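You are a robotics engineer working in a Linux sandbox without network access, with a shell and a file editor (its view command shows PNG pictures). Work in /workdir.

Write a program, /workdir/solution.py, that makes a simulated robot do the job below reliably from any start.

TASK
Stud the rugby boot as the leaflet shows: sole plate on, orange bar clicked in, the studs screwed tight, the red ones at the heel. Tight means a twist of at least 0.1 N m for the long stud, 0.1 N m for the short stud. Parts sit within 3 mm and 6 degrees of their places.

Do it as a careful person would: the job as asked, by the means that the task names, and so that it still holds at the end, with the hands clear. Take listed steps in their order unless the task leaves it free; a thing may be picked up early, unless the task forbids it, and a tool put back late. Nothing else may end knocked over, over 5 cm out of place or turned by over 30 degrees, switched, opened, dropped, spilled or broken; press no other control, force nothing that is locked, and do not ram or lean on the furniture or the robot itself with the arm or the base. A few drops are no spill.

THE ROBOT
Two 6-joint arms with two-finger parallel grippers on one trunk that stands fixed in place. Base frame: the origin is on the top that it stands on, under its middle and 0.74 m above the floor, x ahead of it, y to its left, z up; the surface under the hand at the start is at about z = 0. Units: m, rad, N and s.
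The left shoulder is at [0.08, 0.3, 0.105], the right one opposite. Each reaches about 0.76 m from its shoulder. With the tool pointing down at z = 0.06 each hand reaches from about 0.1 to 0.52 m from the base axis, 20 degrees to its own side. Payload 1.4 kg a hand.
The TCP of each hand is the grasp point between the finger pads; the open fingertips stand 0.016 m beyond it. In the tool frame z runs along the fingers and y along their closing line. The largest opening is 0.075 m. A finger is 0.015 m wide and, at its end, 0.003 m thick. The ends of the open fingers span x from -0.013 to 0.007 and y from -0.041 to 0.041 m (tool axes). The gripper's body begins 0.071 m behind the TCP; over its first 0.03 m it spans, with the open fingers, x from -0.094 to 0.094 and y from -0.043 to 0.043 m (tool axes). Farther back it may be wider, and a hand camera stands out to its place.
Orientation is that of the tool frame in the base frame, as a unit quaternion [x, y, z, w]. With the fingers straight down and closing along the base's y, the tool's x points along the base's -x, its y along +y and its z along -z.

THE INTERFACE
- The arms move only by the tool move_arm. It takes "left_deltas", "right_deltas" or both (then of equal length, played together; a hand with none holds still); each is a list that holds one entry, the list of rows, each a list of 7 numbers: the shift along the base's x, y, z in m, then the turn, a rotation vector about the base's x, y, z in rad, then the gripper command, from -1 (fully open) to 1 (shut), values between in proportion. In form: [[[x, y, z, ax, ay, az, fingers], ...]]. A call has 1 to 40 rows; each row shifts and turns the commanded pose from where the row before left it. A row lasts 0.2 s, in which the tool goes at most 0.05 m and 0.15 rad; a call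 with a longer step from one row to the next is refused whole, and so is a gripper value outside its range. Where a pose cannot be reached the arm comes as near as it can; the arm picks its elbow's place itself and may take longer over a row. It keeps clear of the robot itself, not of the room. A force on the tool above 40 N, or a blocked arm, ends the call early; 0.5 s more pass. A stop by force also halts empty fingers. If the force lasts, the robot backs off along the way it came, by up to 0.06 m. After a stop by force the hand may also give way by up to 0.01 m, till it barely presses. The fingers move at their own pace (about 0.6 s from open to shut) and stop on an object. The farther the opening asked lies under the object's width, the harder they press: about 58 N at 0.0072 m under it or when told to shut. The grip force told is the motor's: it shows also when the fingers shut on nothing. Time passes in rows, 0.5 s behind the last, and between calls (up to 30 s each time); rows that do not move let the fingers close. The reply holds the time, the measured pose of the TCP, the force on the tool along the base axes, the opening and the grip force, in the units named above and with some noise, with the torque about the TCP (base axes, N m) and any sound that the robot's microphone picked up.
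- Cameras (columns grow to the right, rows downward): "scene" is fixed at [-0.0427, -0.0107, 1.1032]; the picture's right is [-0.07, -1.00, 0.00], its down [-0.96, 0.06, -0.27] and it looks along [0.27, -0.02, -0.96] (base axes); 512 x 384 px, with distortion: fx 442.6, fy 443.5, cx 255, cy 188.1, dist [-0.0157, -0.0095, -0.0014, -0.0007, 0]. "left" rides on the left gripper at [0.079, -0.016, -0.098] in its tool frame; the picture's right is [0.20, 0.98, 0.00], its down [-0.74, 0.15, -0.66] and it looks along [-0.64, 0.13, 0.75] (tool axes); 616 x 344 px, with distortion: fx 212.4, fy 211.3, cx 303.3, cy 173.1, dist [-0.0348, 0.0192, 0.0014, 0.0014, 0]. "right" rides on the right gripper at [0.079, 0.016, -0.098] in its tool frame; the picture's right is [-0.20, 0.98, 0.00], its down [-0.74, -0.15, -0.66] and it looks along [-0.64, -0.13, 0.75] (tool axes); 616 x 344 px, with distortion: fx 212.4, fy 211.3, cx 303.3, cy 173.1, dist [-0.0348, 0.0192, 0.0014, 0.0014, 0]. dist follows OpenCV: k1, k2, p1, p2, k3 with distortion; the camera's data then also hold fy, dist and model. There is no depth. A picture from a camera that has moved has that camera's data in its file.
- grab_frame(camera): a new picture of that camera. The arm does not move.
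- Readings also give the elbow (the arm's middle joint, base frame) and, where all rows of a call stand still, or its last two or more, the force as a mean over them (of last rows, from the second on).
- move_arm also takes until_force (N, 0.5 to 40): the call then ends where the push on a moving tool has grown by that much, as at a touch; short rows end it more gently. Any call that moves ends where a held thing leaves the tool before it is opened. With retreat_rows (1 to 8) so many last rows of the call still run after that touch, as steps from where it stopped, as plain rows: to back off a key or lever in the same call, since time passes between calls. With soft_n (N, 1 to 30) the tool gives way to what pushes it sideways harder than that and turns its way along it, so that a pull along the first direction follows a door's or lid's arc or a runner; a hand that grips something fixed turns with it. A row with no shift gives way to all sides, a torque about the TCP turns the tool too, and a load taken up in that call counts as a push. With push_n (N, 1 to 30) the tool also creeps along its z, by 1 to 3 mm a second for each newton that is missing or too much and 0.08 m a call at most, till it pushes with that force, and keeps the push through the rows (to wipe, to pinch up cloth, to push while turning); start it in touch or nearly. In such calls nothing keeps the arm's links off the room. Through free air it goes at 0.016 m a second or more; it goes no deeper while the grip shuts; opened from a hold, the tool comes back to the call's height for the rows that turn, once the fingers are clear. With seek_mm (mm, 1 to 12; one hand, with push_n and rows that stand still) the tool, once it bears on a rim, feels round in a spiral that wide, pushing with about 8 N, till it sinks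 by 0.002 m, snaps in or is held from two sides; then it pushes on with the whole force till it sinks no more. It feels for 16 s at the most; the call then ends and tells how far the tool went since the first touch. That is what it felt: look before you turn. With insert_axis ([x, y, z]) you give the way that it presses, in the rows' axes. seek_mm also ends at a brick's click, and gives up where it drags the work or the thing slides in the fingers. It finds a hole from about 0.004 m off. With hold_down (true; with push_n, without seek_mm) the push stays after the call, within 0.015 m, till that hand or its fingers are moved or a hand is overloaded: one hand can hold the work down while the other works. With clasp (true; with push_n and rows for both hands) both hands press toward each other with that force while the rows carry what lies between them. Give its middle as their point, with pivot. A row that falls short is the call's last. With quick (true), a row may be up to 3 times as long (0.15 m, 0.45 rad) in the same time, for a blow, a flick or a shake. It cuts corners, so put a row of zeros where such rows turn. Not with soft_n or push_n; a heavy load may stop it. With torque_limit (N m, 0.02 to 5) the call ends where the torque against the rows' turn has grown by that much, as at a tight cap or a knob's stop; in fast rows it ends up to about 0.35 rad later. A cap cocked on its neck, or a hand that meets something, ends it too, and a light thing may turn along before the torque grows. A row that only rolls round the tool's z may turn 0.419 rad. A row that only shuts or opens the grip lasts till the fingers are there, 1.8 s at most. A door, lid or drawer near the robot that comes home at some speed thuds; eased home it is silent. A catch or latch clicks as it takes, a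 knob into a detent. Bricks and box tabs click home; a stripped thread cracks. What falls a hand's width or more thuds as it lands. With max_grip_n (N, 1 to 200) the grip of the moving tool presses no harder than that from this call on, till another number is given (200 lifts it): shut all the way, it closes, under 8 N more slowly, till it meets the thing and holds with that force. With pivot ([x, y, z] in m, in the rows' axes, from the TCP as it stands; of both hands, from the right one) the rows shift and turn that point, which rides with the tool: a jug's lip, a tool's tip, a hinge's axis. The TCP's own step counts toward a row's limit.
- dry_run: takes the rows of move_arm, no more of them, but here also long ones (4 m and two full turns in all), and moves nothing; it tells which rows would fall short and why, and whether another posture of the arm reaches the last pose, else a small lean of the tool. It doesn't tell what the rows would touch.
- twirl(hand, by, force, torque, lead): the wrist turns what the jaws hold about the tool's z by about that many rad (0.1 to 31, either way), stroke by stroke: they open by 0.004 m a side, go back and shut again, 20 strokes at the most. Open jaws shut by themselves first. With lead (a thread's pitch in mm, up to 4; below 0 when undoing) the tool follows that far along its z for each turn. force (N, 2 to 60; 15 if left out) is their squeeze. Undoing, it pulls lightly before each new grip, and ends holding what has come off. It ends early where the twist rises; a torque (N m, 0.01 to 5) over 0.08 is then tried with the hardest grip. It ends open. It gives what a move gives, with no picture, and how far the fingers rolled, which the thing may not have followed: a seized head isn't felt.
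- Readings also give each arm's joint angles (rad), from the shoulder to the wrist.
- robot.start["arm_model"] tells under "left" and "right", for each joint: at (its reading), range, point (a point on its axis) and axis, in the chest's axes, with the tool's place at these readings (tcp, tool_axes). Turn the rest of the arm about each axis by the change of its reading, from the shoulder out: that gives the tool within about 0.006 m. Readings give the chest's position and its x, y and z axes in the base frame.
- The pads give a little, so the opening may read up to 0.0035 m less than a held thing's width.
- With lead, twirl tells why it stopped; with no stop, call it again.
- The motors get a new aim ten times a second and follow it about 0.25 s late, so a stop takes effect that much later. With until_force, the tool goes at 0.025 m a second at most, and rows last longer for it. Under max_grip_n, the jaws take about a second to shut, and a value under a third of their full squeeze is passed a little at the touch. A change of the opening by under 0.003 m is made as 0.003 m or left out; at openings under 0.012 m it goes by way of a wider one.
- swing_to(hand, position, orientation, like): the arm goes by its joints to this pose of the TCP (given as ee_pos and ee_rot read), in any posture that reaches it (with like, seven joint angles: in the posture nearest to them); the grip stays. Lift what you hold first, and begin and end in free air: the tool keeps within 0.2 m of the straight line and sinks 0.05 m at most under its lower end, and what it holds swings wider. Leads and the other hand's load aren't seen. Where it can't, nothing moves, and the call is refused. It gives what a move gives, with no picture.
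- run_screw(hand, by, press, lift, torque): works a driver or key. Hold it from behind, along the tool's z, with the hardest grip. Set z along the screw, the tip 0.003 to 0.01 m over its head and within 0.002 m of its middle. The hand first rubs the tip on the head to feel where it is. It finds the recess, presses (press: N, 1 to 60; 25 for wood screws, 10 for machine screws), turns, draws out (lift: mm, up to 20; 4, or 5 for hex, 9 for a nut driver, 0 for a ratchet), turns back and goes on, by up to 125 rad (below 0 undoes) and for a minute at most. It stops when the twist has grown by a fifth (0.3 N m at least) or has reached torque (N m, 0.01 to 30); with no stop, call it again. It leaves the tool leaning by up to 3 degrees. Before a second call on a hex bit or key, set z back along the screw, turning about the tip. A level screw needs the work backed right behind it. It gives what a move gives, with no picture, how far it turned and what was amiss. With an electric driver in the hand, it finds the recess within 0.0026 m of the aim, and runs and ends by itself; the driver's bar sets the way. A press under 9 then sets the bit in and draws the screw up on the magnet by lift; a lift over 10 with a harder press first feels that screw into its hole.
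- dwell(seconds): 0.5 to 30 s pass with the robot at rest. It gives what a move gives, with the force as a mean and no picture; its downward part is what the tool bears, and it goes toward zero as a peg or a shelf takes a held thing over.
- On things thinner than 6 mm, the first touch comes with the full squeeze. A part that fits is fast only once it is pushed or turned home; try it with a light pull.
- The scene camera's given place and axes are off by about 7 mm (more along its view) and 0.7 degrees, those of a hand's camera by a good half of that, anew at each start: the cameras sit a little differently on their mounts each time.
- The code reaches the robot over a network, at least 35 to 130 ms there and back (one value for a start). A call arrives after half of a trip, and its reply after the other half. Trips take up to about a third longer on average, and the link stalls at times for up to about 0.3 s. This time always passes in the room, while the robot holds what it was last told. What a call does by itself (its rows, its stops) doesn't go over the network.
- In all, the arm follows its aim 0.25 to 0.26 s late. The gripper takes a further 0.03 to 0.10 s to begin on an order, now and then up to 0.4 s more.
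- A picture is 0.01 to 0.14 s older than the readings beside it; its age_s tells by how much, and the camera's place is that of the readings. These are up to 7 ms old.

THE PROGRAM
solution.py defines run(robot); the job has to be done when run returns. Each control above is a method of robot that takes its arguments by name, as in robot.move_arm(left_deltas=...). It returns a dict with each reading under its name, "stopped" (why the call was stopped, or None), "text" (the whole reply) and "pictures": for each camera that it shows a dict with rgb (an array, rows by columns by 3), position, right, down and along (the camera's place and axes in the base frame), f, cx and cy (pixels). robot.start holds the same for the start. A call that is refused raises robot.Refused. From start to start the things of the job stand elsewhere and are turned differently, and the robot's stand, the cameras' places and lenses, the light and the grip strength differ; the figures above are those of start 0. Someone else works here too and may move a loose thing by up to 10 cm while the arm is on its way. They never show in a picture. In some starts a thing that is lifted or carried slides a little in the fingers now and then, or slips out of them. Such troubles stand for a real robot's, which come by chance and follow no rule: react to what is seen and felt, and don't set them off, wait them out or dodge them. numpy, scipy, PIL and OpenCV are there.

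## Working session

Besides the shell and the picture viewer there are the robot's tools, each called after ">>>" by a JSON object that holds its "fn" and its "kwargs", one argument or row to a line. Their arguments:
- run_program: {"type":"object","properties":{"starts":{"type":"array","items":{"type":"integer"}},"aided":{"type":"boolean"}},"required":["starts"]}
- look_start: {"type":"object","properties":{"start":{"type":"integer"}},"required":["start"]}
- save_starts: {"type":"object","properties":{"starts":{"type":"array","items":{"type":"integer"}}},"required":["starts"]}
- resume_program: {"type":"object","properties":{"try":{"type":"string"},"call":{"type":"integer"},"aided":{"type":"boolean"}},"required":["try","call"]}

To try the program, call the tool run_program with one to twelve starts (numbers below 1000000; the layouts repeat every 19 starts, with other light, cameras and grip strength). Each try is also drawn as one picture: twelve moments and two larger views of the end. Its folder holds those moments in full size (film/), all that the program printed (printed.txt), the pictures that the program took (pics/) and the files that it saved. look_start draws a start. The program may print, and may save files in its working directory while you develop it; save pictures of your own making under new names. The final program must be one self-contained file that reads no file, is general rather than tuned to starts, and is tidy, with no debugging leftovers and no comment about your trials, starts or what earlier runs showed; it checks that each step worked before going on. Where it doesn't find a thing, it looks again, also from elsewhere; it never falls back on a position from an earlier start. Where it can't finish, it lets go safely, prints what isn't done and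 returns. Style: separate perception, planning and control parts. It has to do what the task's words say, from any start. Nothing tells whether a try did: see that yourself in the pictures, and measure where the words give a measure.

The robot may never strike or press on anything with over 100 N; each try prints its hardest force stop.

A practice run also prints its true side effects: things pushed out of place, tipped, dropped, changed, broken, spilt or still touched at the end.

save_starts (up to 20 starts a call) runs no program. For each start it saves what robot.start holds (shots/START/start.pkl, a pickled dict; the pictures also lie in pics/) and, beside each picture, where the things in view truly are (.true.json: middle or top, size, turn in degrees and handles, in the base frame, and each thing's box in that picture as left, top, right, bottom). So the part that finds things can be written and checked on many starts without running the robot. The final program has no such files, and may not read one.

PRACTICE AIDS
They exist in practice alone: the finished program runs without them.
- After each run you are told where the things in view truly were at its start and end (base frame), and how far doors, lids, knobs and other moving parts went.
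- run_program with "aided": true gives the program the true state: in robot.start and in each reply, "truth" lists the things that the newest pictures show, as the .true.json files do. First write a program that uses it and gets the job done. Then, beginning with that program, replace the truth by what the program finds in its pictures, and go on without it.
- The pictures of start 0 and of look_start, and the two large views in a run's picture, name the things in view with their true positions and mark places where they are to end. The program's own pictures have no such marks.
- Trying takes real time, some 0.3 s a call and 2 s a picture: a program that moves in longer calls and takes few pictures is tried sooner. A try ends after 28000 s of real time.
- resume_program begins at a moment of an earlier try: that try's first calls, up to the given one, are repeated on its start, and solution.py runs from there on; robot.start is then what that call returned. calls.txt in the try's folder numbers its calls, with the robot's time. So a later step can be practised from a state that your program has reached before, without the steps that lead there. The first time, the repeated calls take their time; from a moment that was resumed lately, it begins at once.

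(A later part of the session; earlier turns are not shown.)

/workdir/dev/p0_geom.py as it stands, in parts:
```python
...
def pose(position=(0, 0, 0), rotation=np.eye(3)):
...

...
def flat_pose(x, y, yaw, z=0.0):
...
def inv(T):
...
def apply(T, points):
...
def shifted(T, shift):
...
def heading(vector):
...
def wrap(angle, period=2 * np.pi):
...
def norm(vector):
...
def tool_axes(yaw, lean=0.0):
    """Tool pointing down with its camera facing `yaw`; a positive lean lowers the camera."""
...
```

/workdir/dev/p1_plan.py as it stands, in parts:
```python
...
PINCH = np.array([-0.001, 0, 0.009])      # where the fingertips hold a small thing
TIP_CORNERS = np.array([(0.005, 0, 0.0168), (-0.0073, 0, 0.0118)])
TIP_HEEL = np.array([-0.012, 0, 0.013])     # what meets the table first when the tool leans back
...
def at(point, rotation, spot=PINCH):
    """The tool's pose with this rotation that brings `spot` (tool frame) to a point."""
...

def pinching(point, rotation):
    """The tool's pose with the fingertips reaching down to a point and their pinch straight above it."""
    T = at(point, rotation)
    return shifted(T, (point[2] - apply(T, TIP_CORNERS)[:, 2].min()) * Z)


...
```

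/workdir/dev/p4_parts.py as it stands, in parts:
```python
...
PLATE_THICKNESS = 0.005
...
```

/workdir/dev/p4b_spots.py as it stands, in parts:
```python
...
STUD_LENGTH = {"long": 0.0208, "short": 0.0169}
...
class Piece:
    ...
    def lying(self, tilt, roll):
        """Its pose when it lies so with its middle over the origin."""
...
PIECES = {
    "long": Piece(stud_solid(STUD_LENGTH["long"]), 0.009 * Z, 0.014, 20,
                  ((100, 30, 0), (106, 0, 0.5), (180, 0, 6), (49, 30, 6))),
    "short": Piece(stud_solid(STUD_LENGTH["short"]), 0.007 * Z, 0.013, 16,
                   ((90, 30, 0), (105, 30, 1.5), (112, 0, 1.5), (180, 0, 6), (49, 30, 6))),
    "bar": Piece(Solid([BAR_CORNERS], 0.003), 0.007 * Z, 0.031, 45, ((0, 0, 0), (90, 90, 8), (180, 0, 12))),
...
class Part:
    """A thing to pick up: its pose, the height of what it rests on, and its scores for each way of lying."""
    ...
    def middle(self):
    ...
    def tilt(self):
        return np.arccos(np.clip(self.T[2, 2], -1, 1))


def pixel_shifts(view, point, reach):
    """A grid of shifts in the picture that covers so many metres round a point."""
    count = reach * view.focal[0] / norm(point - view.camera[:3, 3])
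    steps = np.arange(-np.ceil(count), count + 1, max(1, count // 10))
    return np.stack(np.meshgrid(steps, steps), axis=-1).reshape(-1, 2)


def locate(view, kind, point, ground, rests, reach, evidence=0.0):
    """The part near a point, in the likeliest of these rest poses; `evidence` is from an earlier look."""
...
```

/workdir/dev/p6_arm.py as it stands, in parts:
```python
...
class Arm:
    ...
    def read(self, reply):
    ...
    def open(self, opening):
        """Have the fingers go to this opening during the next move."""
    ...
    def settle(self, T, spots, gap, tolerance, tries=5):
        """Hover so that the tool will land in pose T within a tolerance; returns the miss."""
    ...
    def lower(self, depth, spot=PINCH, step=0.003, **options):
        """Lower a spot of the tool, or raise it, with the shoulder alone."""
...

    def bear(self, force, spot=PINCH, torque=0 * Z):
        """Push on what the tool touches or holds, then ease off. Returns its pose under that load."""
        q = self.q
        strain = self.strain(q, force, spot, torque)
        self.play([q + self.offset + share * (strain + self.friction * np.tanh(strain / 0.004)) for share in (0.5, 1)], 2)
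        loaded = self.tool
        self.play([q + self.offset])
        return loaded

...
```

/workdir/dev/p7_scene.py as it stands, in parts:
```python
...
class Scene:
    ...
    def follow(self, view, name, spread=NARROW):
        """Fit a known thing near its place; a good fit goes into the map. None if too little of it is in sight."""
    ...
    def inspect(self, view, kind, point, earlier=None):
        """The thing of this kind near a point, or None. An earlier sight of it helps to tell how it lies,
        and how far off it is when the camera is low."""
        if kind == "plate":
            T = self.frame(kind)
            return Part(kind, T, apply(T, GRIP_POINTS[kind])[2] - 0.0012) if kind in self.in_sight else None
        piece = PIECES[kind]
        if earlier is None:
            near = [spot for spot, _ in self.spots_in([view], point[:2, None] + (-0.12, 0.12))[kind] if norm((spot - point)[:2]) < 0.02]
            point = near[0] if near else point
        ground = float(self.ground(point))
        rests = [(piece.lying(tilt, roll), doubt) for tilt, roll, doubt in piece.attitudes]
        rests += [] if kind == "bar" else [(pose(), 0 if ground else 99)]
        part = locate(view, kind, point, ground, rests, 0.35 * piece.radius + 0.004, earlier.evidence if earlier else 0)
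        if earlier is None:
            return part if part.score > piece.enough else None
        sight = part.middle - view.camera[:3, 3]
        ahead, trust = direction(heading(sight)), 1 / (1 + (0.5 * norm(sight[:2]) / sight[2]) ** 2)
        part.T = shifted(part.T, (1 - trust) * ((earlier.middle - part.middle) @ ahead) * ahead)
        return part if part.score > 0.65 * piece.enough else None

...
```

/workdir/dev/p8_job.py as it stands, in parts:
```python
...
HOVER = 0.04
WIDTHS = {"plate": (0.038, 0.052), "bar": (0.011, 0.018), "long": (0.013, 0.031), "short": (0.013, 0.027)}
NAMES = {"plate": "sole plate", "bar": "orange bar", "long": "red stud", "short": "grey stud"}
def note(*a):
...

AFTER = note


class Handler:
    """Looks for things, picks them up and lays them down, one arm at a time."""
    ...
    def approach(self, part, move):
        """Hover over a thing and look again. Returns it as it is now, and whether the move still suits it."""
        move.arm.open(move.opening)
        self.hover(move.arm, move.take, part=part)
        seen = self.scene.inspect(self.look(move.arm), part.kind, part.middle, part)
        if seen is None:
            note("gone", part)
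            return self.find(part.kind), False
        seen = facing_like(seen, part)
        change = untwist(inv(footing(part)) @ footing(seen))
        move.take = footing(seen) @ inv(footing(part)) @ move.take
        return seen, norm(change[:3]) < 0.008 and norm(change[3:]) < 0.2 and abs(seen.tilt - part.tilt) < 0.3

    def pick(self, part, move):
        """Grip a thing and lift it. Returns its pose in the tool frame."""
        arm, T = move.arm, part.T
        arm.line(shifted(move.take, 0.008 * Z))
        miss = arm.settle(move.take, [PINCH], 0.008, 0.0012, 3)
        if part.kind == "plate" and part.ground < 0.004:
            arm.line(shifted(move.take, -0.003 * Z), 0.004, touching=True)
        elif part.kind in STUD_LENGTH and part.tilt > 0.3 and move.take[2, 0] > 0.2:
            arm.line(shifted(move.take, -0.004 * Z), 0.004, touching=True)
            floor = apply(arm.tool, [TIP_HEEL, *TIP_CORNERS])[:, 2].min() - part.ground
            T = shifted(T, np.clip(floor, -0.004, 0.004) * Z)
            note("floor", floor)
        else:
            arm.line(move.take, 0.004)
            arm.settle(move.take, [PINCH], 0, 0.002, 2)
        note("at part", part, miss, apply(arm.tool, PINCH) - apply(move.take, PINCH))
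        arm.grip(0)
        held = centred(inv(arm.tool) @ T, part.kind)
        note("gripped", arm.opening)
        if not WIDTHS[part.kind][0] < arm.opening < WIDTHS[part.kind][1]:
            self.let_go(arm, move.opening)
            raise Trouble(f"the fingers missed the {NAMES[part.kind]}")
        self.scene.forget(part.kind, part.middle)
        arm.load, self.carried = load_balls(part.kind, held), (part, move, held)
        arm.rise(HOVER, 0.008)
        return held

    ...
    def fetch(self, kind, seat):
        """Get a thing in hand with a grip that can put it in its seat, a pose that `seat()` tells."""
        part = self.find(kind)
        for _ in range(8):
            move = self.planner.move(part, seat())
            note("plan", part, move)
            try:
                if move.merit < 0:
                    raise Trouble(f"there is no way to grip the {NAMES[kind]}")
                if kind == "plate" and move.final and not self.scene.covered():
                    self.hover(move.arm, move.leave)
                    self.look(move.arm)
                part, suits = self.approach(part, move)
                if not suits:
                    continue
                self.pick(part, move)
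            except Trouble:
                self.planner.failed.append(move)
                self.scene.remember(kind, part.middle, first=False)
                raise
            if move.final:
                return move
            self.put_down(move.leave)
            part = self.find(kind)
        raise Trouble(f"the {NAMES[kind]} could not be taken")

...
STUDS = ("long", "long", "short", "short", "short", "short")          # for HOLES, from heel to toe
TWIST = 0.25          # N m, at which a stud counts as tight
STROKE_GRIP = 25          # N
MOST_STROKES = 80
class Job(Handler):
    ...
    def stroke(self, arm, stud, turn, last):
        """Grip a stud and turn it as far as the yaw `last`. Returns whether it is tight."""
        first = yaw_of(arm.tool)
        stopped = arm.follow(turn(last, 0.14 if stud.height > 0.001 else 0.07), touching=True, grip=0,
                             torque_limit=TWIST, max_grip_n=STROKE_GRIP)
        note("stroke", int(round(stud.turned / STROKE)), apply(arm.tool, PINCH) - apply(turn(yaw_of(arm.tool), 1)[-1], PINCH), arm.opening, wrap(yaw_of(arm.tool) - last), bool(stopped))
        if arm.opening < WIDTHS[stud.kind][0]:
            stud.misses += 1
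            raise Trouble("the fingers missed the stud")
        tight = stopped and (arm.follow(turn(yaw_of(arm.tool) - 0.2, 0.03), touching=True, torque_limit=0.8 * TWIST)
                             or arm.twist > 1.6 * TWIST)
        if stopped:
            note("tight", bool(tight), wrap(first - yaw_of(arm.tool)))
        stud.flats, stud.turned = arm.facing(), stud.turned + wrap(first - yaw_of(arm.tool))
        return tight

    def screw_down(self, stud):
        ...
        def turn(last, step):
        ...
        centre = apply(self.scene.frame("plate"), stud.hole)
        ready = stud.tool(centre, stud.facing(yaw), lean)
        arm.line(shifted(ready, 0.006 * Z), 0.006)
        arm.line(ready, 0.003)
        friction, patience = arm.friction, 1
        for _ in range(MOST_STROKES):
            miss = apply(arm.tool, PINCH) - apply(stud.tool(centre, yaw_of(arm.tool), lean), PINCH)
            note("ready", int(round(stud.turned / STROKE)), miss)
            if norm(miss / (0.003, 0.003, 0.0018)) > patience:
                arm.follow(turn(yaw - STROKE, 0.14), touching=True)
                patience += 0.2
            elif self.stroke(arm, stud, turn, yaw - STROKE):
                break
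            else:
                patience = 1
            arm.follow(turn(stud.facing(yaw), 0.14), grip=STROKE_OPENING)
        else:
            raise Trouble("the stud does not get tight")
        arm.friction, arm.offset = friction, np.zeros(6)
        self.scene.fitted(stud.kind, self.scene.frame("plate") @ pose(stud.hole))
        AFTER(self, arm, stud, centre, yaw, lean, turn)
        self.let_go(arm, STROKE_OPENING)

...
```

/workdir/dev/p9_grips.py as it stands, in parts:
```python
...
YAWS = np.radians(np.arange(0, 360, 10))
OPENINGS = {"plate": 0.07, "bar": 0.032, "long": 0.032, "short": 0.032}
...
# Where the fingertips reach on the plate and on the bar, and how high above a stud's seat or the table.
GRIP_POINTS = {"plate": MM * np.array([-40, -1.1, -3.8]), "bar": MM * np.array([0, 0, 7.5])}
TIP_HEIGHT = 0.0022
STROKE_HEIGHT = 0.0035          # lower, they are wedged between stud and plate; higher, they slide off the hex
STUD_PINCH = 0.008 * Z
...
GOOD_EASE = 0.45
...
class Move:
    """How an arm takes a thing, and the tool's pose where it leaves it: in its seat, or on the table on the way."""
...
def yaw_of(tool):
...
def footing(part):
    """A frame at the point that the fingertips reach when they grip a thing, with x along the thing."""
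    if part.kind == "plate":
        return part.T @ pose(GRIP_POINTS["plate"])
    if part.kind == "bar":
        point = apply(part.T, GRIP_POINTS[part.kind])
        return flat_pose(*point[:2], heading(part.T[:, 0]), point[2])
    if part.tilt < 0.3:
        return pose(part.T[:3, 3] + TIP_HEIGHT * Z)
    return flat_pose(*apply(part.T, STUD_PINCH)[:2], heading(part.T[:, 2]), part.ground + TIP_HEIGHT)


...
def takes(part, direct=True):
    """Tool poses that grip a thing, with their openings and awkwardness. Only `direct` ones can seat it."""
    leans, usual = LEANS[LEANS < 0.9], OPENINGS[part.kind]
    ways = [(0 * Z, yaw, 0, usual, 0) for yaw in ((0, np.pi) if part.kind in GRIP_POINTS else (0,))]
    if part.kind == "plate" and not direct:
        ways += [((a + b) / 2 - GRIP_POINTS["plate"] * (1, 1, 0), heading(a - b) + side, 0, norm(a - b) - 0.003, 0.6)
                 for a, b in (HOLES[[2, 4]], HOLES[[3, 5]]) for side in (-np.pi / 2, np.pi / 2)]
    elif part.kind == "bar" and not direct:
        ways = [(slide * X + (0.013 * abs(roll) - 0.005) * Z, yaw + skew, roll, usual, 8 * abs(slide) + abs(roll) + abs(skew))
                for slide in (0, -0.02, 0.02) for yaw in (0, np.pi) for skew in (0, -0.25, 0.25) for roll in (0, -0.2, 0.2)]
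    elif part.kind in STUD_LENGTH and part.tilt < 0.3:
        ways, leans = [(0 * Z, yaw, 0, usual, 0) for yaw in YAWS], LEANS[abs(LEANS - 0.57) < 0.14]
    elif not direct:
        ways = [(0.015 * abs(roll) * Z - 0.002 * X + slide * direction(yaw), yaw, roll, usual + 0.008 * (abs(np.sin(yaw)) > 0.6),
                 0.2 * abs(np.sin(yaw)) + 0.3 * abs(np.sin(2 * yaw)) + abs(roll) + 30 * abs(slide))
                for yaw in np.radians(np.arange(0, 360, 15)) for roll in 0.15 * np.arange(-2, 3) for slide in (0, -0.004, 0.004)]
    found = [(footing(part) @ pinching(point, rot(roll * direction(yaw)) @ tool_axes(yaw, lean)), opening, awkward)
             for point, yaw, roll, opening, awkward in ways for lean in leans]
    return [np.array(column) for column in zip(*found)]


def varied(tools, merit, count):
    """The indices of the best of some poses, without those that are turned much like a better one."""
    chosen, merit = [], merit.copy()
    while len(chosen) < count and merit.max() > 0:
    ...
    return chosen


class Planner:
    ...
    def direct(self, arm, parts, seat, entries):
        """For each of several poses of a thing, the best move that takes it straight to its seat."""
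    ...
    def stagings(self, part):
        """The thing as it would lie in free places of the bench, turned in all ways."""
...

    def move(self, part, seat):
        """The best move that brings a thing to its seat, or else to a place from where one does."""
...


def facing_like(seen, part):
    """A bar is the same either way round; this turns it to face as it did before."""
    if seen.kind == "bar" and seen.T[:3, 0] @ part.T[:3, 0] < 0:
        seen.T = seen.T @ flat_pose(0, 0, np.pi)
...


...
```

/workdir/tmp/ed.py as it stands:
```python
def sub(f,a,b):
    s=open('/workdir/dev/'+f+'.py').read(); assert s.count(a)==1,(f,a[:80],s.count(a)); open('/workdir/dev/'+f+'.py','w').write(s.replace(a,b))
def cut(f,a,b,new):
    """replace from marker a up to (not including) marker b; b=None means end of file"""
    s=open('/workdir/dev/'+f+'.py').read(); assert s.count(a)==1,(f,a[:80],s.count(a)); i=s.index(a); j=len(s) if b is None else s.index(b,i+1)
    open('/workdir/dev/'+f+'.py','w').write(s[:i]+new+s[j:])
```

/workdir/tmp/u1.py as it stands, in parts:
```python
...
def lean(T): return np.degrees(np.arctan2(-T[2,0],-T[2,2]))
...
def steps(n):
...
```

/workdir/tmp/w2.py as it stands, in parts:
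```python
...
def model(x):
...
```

```bash
cd /workdir; cat > tmp/e.py <<'EOF'
exec(open('/workdir/tmp/ed.py').read())
# strokes
sub('p9_grips','STROKE_HEIGHT = 0.0035 ','STROKE_HEIGHT = 0.0038 ')
sub('p8_job','TWIST = 0.25 ','TWIST = 0.2 ')
sub('p8_job','STROKE_GRIP = 25          # N','STROKE_GRIP = 35          # N')
sub('p8_job','''        tight = stopped and (arm.follow(turn(yaw_of(arm.tool) - 0.2, 0.03), touching=True, torque_limit=0.8 * TWIST)
                             or arm.twist > 1.6 * TWIST)
        if stopped:
            note("tight", bool(tight), wrap(first - yaw_of(arm.tool)))
''','''        tight = stopped or arm.twist > IDLE_TWIST + 0.7 * TWIST
        if tight:
            stopped = arm.follow(turn(yaw_of(arm.tool) - 0.2, 0.03), touching=True, torque_limit=TWIST)
            tight = stopped or arm.twist > IDLE_TWIST + 1.2 * TWIST
            note("tight", bool(tight), wrap(first - yaw_of(arm.tool)))
''')
sub('p8_job','''STROKE_GRIP =''','''IDLE_TWIST = 0.12          # N m, which the wrist's friction shows in a stroke
STROKE_GRIP =''')
sub('p8_job','(0.003, 0.003, 0.0018)','(0.003, 0.003, 0.0017)')
sub('p8_job','''        AFTER(self, arm, stud, centre, yaw, lean, turn)
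''','')
sub('p8_job','''

AFTER = note
''','')
# plate pick
sub('p9_grips','[-40, -1.1, -3.8]','[-40, -1.1, -4.5]')
sub('p6_arm','''    def bear(self''','''    def sink(self, T):
        """Lower the fingertips till they are no higher than in pose T, or something stops them."""
        for extra in (0, 0.001, 0.002, 0.003):
            left = (apply(self.tool, PINCH) - apply(T, PINCH))[2]
            if left > 0.0004:
                self.lower(left + extra * (left < 0.004))

    def bear(self''')
cut('p8_job','''        arm, T = move.arm, part.T
''','''        note("at part"''','''        arm, T, gap = move.arm, part.T, 0.011 if part.kind == "plate" else 0.008
        arm.line(shifted(move.take, (2 * gap - 0.007) * Z))
        miss = arm.settle(move.take, [PINCH], gap, 0.0012, 3)
        if part.kind == "plate":
            arm.sink(shifted(move.take, -0.002 * (part.ground < 0.004) * Z))
        elif part.kind in STUD_LENGTH and not part.on_end and move.take[2, 0] > 0.2:
            arm.line(shifted(move.take, -0.004 * Z), 0.004, touching=True)
            floor = apply(arm.tool, [TIP_HEEL, *TIP_CORNERS])[:, 2].min() - part.ground
            T = shifted(T, np.clip(floor, -0.004, 0.004) * Z)
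            note("floor", floor)
        else:
            arm.line(move.take, 0.004)
            arm.settle(move.take, [PINCH], 0, 0.002, 2)
''')
sub('p7_scene','apply(T, GRIP_POINTS[kind])[2] - 0.0012','apply(T, GRIP_POINTS[kind] * (1, 1, 0))[2] - PLATE_THICKNESS')
# righting
sub('p4b_spots','''        return np.arccos(np.clip(self.T[2, 2], -1, 1))
''','''        return np.arccos(np.clip(self.T[2, 2], -1, 1))

    @property
    def on_end(self):
        return abs(self.T[2, 2]) > 0.95

    @property
    def upset(self):
        """Whether it lies so that no grip can seat it."""
        return self.T[2, 2] < (-0.95 if self.kind in STUD_LENGTH else 0.5)
''')
sub('p9_grips','''    if part.tilt < 0.3:
        return pose(''','''    if part.on_end:
        return pose(''')
sub('p9_grips','elif part.kind in STUD_LENGTH and part.tilt < 0.3:','elif part.kind in STUD_LENGTH and part.on_end:')
sub('p9_grips','''def varied(''','''def rightings(part, toward=1):
    """Like `takes`, for an upset thing; and with each grip the pose that tips the thing most of a quarter turn back."""
    point, found = apply(part.T, 0.004 * Z), []
    for yaw in heading(part.T[:, 0]) + np.array([-np.pi / 2, np.pi / 2]) if part.kind == "bar" else YAWS:
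        for leans in itertools.permutations((-0.5, -0.35, 0.7, 0.85), 2):
            take, hold = (at(point, tool_axes(yaw, lean)) for lean in leans)
            take = shifted(take, max(part.ground + TIP_HEIGHT - lowest(take), 0) * Z)
            tipped = hold @ inv(take) @ part.T
            floor = min(apply(tipped, PIECES[part.kind].model.corners)[:, 2].min(), lowest(hold) - TIP_HEIGHT)
            if toward * (tipped[2, 2] - part.T[2, 2]) > 0.6:
                found.append((take, 0.072 if part.kind == "bar" else OPENINGS[part.kind], 1.35 - abs(leans[0] - leans[1]),
                              shifted(hold, (part.ground - floor) * Z)))
    return [np.array(column) for column in zip(*found)]


def varied(''')
sub('p1_plan','''def pinching(point''','''def lowest(tool):
    """The height of the fingertips' lowest point."""
    return apply(tool, [TIP_HEEL, *TIP_CORNERS])[:, 2].min()


def pinching(point''')
sub('p8_job','apply(arm.tool, [TIP_HEEL, *TIP_CORNERS])[:, 2].min() - part.ground','lowest(arm.tool) - part.ground')
cut('p9_grips','    def move(self','''

def facing_like''','''    def shift(self, part, places, onward, tools, openings, awkward, holds=None):
        """The best move that takes a thing by one of these grips to one of these places, which have merits of their own."""
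        order, holds = np.argsort(-onward)[:600 if part.kind == "plate" else 150], tools if holds is None else holds
        carries, best = np.array([places[i].T for i in order]).reshape(-1, 4, 4) @ inv(part.T), None
        for arm in self.arms if places else ():
            ease = self.ease(arm, tools, openings, part) * (1 - np.minimum(awkward, 0.8))
            for k in varied(tools, ease, 16):
                leaves = carries @ holds[k]
                merits = np.array([self.ease(arm, leaves, openings[k], part), onward[order], 0 * order + ease[k]])
                merit = 0.1 * merits.min(0) * (3 + merits.sum(0).clip(0) / 2 - 2 * norm((leaves - tools[k])[:, :3, 3]))
                if best is None or merit.max() > best.merit:
                    best = Move(arm, tools[k], openings[k], leaves[merit.argmax()], merit.max(), False)
        return best

    def move(self, part, seat):
        """The best move that brings a thing to its seat, or else to a place from where one does. None if there is none."""
        if part.upset:
            places = self.stagings(part)
            moves = [self.shift(part, places, 1 + 0.01 * np.sin(np.arange(len(places))), *rightings(part))]
        else:
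            entries = {arm: None if part.kind in GRIP_POINTS else self.entries(arm, seat[:3, 3]) for arm in self.arms}
            moves = [self.direct(arm, [part], seat, entries[arm])[0] for arm in self.arms]
            if max(move.merit for move in moves) < GOOD_EASE:
                places = self.stagings(part)
                onward = np.max([[move.merit for move in self.direct(arm, [part] + places, seat, entries[arm])[1:]]
                                 for arm in self.arms], axis=0)
                moves.append(self.shift(part, places, onward, *takes(part, direct=False)))
        return max((move for move in moves if move and move.merit > 0), key=lambda move: move.merit, default=None)
''')
sub('p8_job','''                if move.merit < 0:
''','''                if move is None:
''')
sub('p8_job','''                self.planner.failed.append(move)
''','''                self.planner.failed += [move] if move else []
''')
sub('p8_job','abs(seen.tilt - part.tilt) < 0.3','norm(seen.T[:3, 2] - part.T[:3, 2]) < 0.3')
sub('p8_job','"bar": (0.011, 0.018)','"bar": (0.011, 0.062)')
EOF
python tmp/e.py && ./mk && grep -n "tilt" dev/p9_grips.py dev/p8_job.py dev/p7_scene.py; cat > tmp/u5.py <<'EOF'
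exec(open('/workdir/tmp/u1.py').read().split("if __name__")[0])
for n in (0,3,7):
  for job,P,seat in steps(n):
    if P.kind=='plate': continue
    for att in ([(90,90),(180,0)] if P.kind=='bar' else [(180,0)]):
      line=''
      for yaw in (0,1,2,4) if P.kind=='bar' else (0,):
        Q=Part(P.kind,flat_pose(*P.middle[:2],yaw,P.ground)@PIECES[P.kind].lying(*att),P.ground); m=job.planner.move(Q,seat)
        line+=' | None' if m is None else f" | {m.arm.hand[0]} {m.merit:.2f} {lean(m.take):.0f}>{lean(m.leave):.0f} tilt {np.degrees(np.arccos((m.leave@inv(m.take)@Q.T)[2,2])):.0f}"
      print(n,P.kind,att,line)
EOF
python tmp/u5.py
```

```text
dev/p7_scene.py:207:        rests = [(piece.lying(tilt, roll), doubt) for tilt, roll, doubt in piece.attitudes]
0 bar (90, 90)  | None | None | l 0.29 49>-29 tilt 13 | l 0.29 -29>49 tilt 13
0 bar (180, 0)  | l 0.35 40>-29 tilt 111 | l 0.35 40>-29 tilt 111 | l 0.35 40>-29 tilt 111 | l 0.35 40>-29 tilt 111
0 long (180, 0)  | r 0.41 49>-29 tilt 103
0 long (180, 0)  | r 0.49 49>-29 tilt 103
0 short (180, 0)  | r 0.48 40>-29 tilt 111
0 short (180, 0)  | r 0.49 40>-29 tilt 111
0 short (180, 0)  | r 0.48 40>-29 tilt 111
0 short (180, 0)  | r 0.49 40>-29 tilt 111
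3 bar (90, 90)  | None | l 0.28 -29>49 tilt 13 | l 0.34 40>-29 tilt 21 | l 0.34 40>-29 tilt 21
3 bar (180, 0)  | l 0.35 40>-29 tilt 111 | l 0.03 40>-29 tilt 111 | l 0.35 40>-29 tilt 111 | l 0.35 40>-29 tilt 111
3 long (180, 0)  | r 0.49 49>-29 tilt 103
3 long (180, 0)  | r 0.49 40>-29 tilt 111
3 short (180, 0)  | l 0.49 40>-29 tilt 111
3 short (180, 0)  | r 0.49 40>-29 tilt 111
3 short (180, 0)  | r 0.49 49>-29 tilt 103
3 short (180, 0)  | r 0.48 49>-29 tilt 103
7 bar (90, 90)  | None | l 0.27 -20>49 tilt 21 | l 0.35 40>-29 tilt 21 | l 0.35 40>-29 tilt 21
7 bar (180, 0)  | l 0.28 -20>49 tilt 111 | l 0.36 40>-29 tilt 111 | l 0.35 40>-29 tilt 111 | l 0.35 40>-29 tilt 111
7 long (180, 0)  | r 0.48 40>-29 tilt 111
7 long (180, 0)  | r 0.48 49>-29 tilt 103
7 short (180, 0)  | l 0.48 40>-29 tilt 111
7 short (180, 0)  | l 0.45 40>-29 tilt 111
7 short (180, 0)  | r 0.48 40>-29 tilt 111
7 short (180, 0)  | l 0.49 40>-29 tilt 111
```

```bash
cd /workdir; ls; cat parts.txt; wc -l $(cat parts.txt) dev/dbg.py; cat mk
```

```text
dev
mk
mkx
parts.txt
pics
runs
shots
solution.py
start0
tmp
dev/p0_geom.py dev/p1_plan.py dev/p2_calib.py dev/p3_vision.py dev/p4_parts.py dev/p4b_spots.py dev/p5_map.py dev/p7_scene.py dev/p9_grips.py dev/p6_arm.py dev/p8_job.py
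   171 dev/p0_geom.py
   190 dev/p1_plan.py
    62 dev/p2_calib.py
   297 dev/p3_vision.py
    88 dev/p4_parts.py
   131 dev/p4b_spots.py
    75 dev/p5_map.py
   249 dev/p7_scene.py
   297 dev/p9_grips.py
   250 dev/p6_arm.py
   461 dev/p8_job.py
    43 dev/dbg.py
  2314 total
#!/bin/bash
cd /workdir; cat $(cat parts.txt) dev/dbg.py "$@" > solution.py; python -c "import solution"
```

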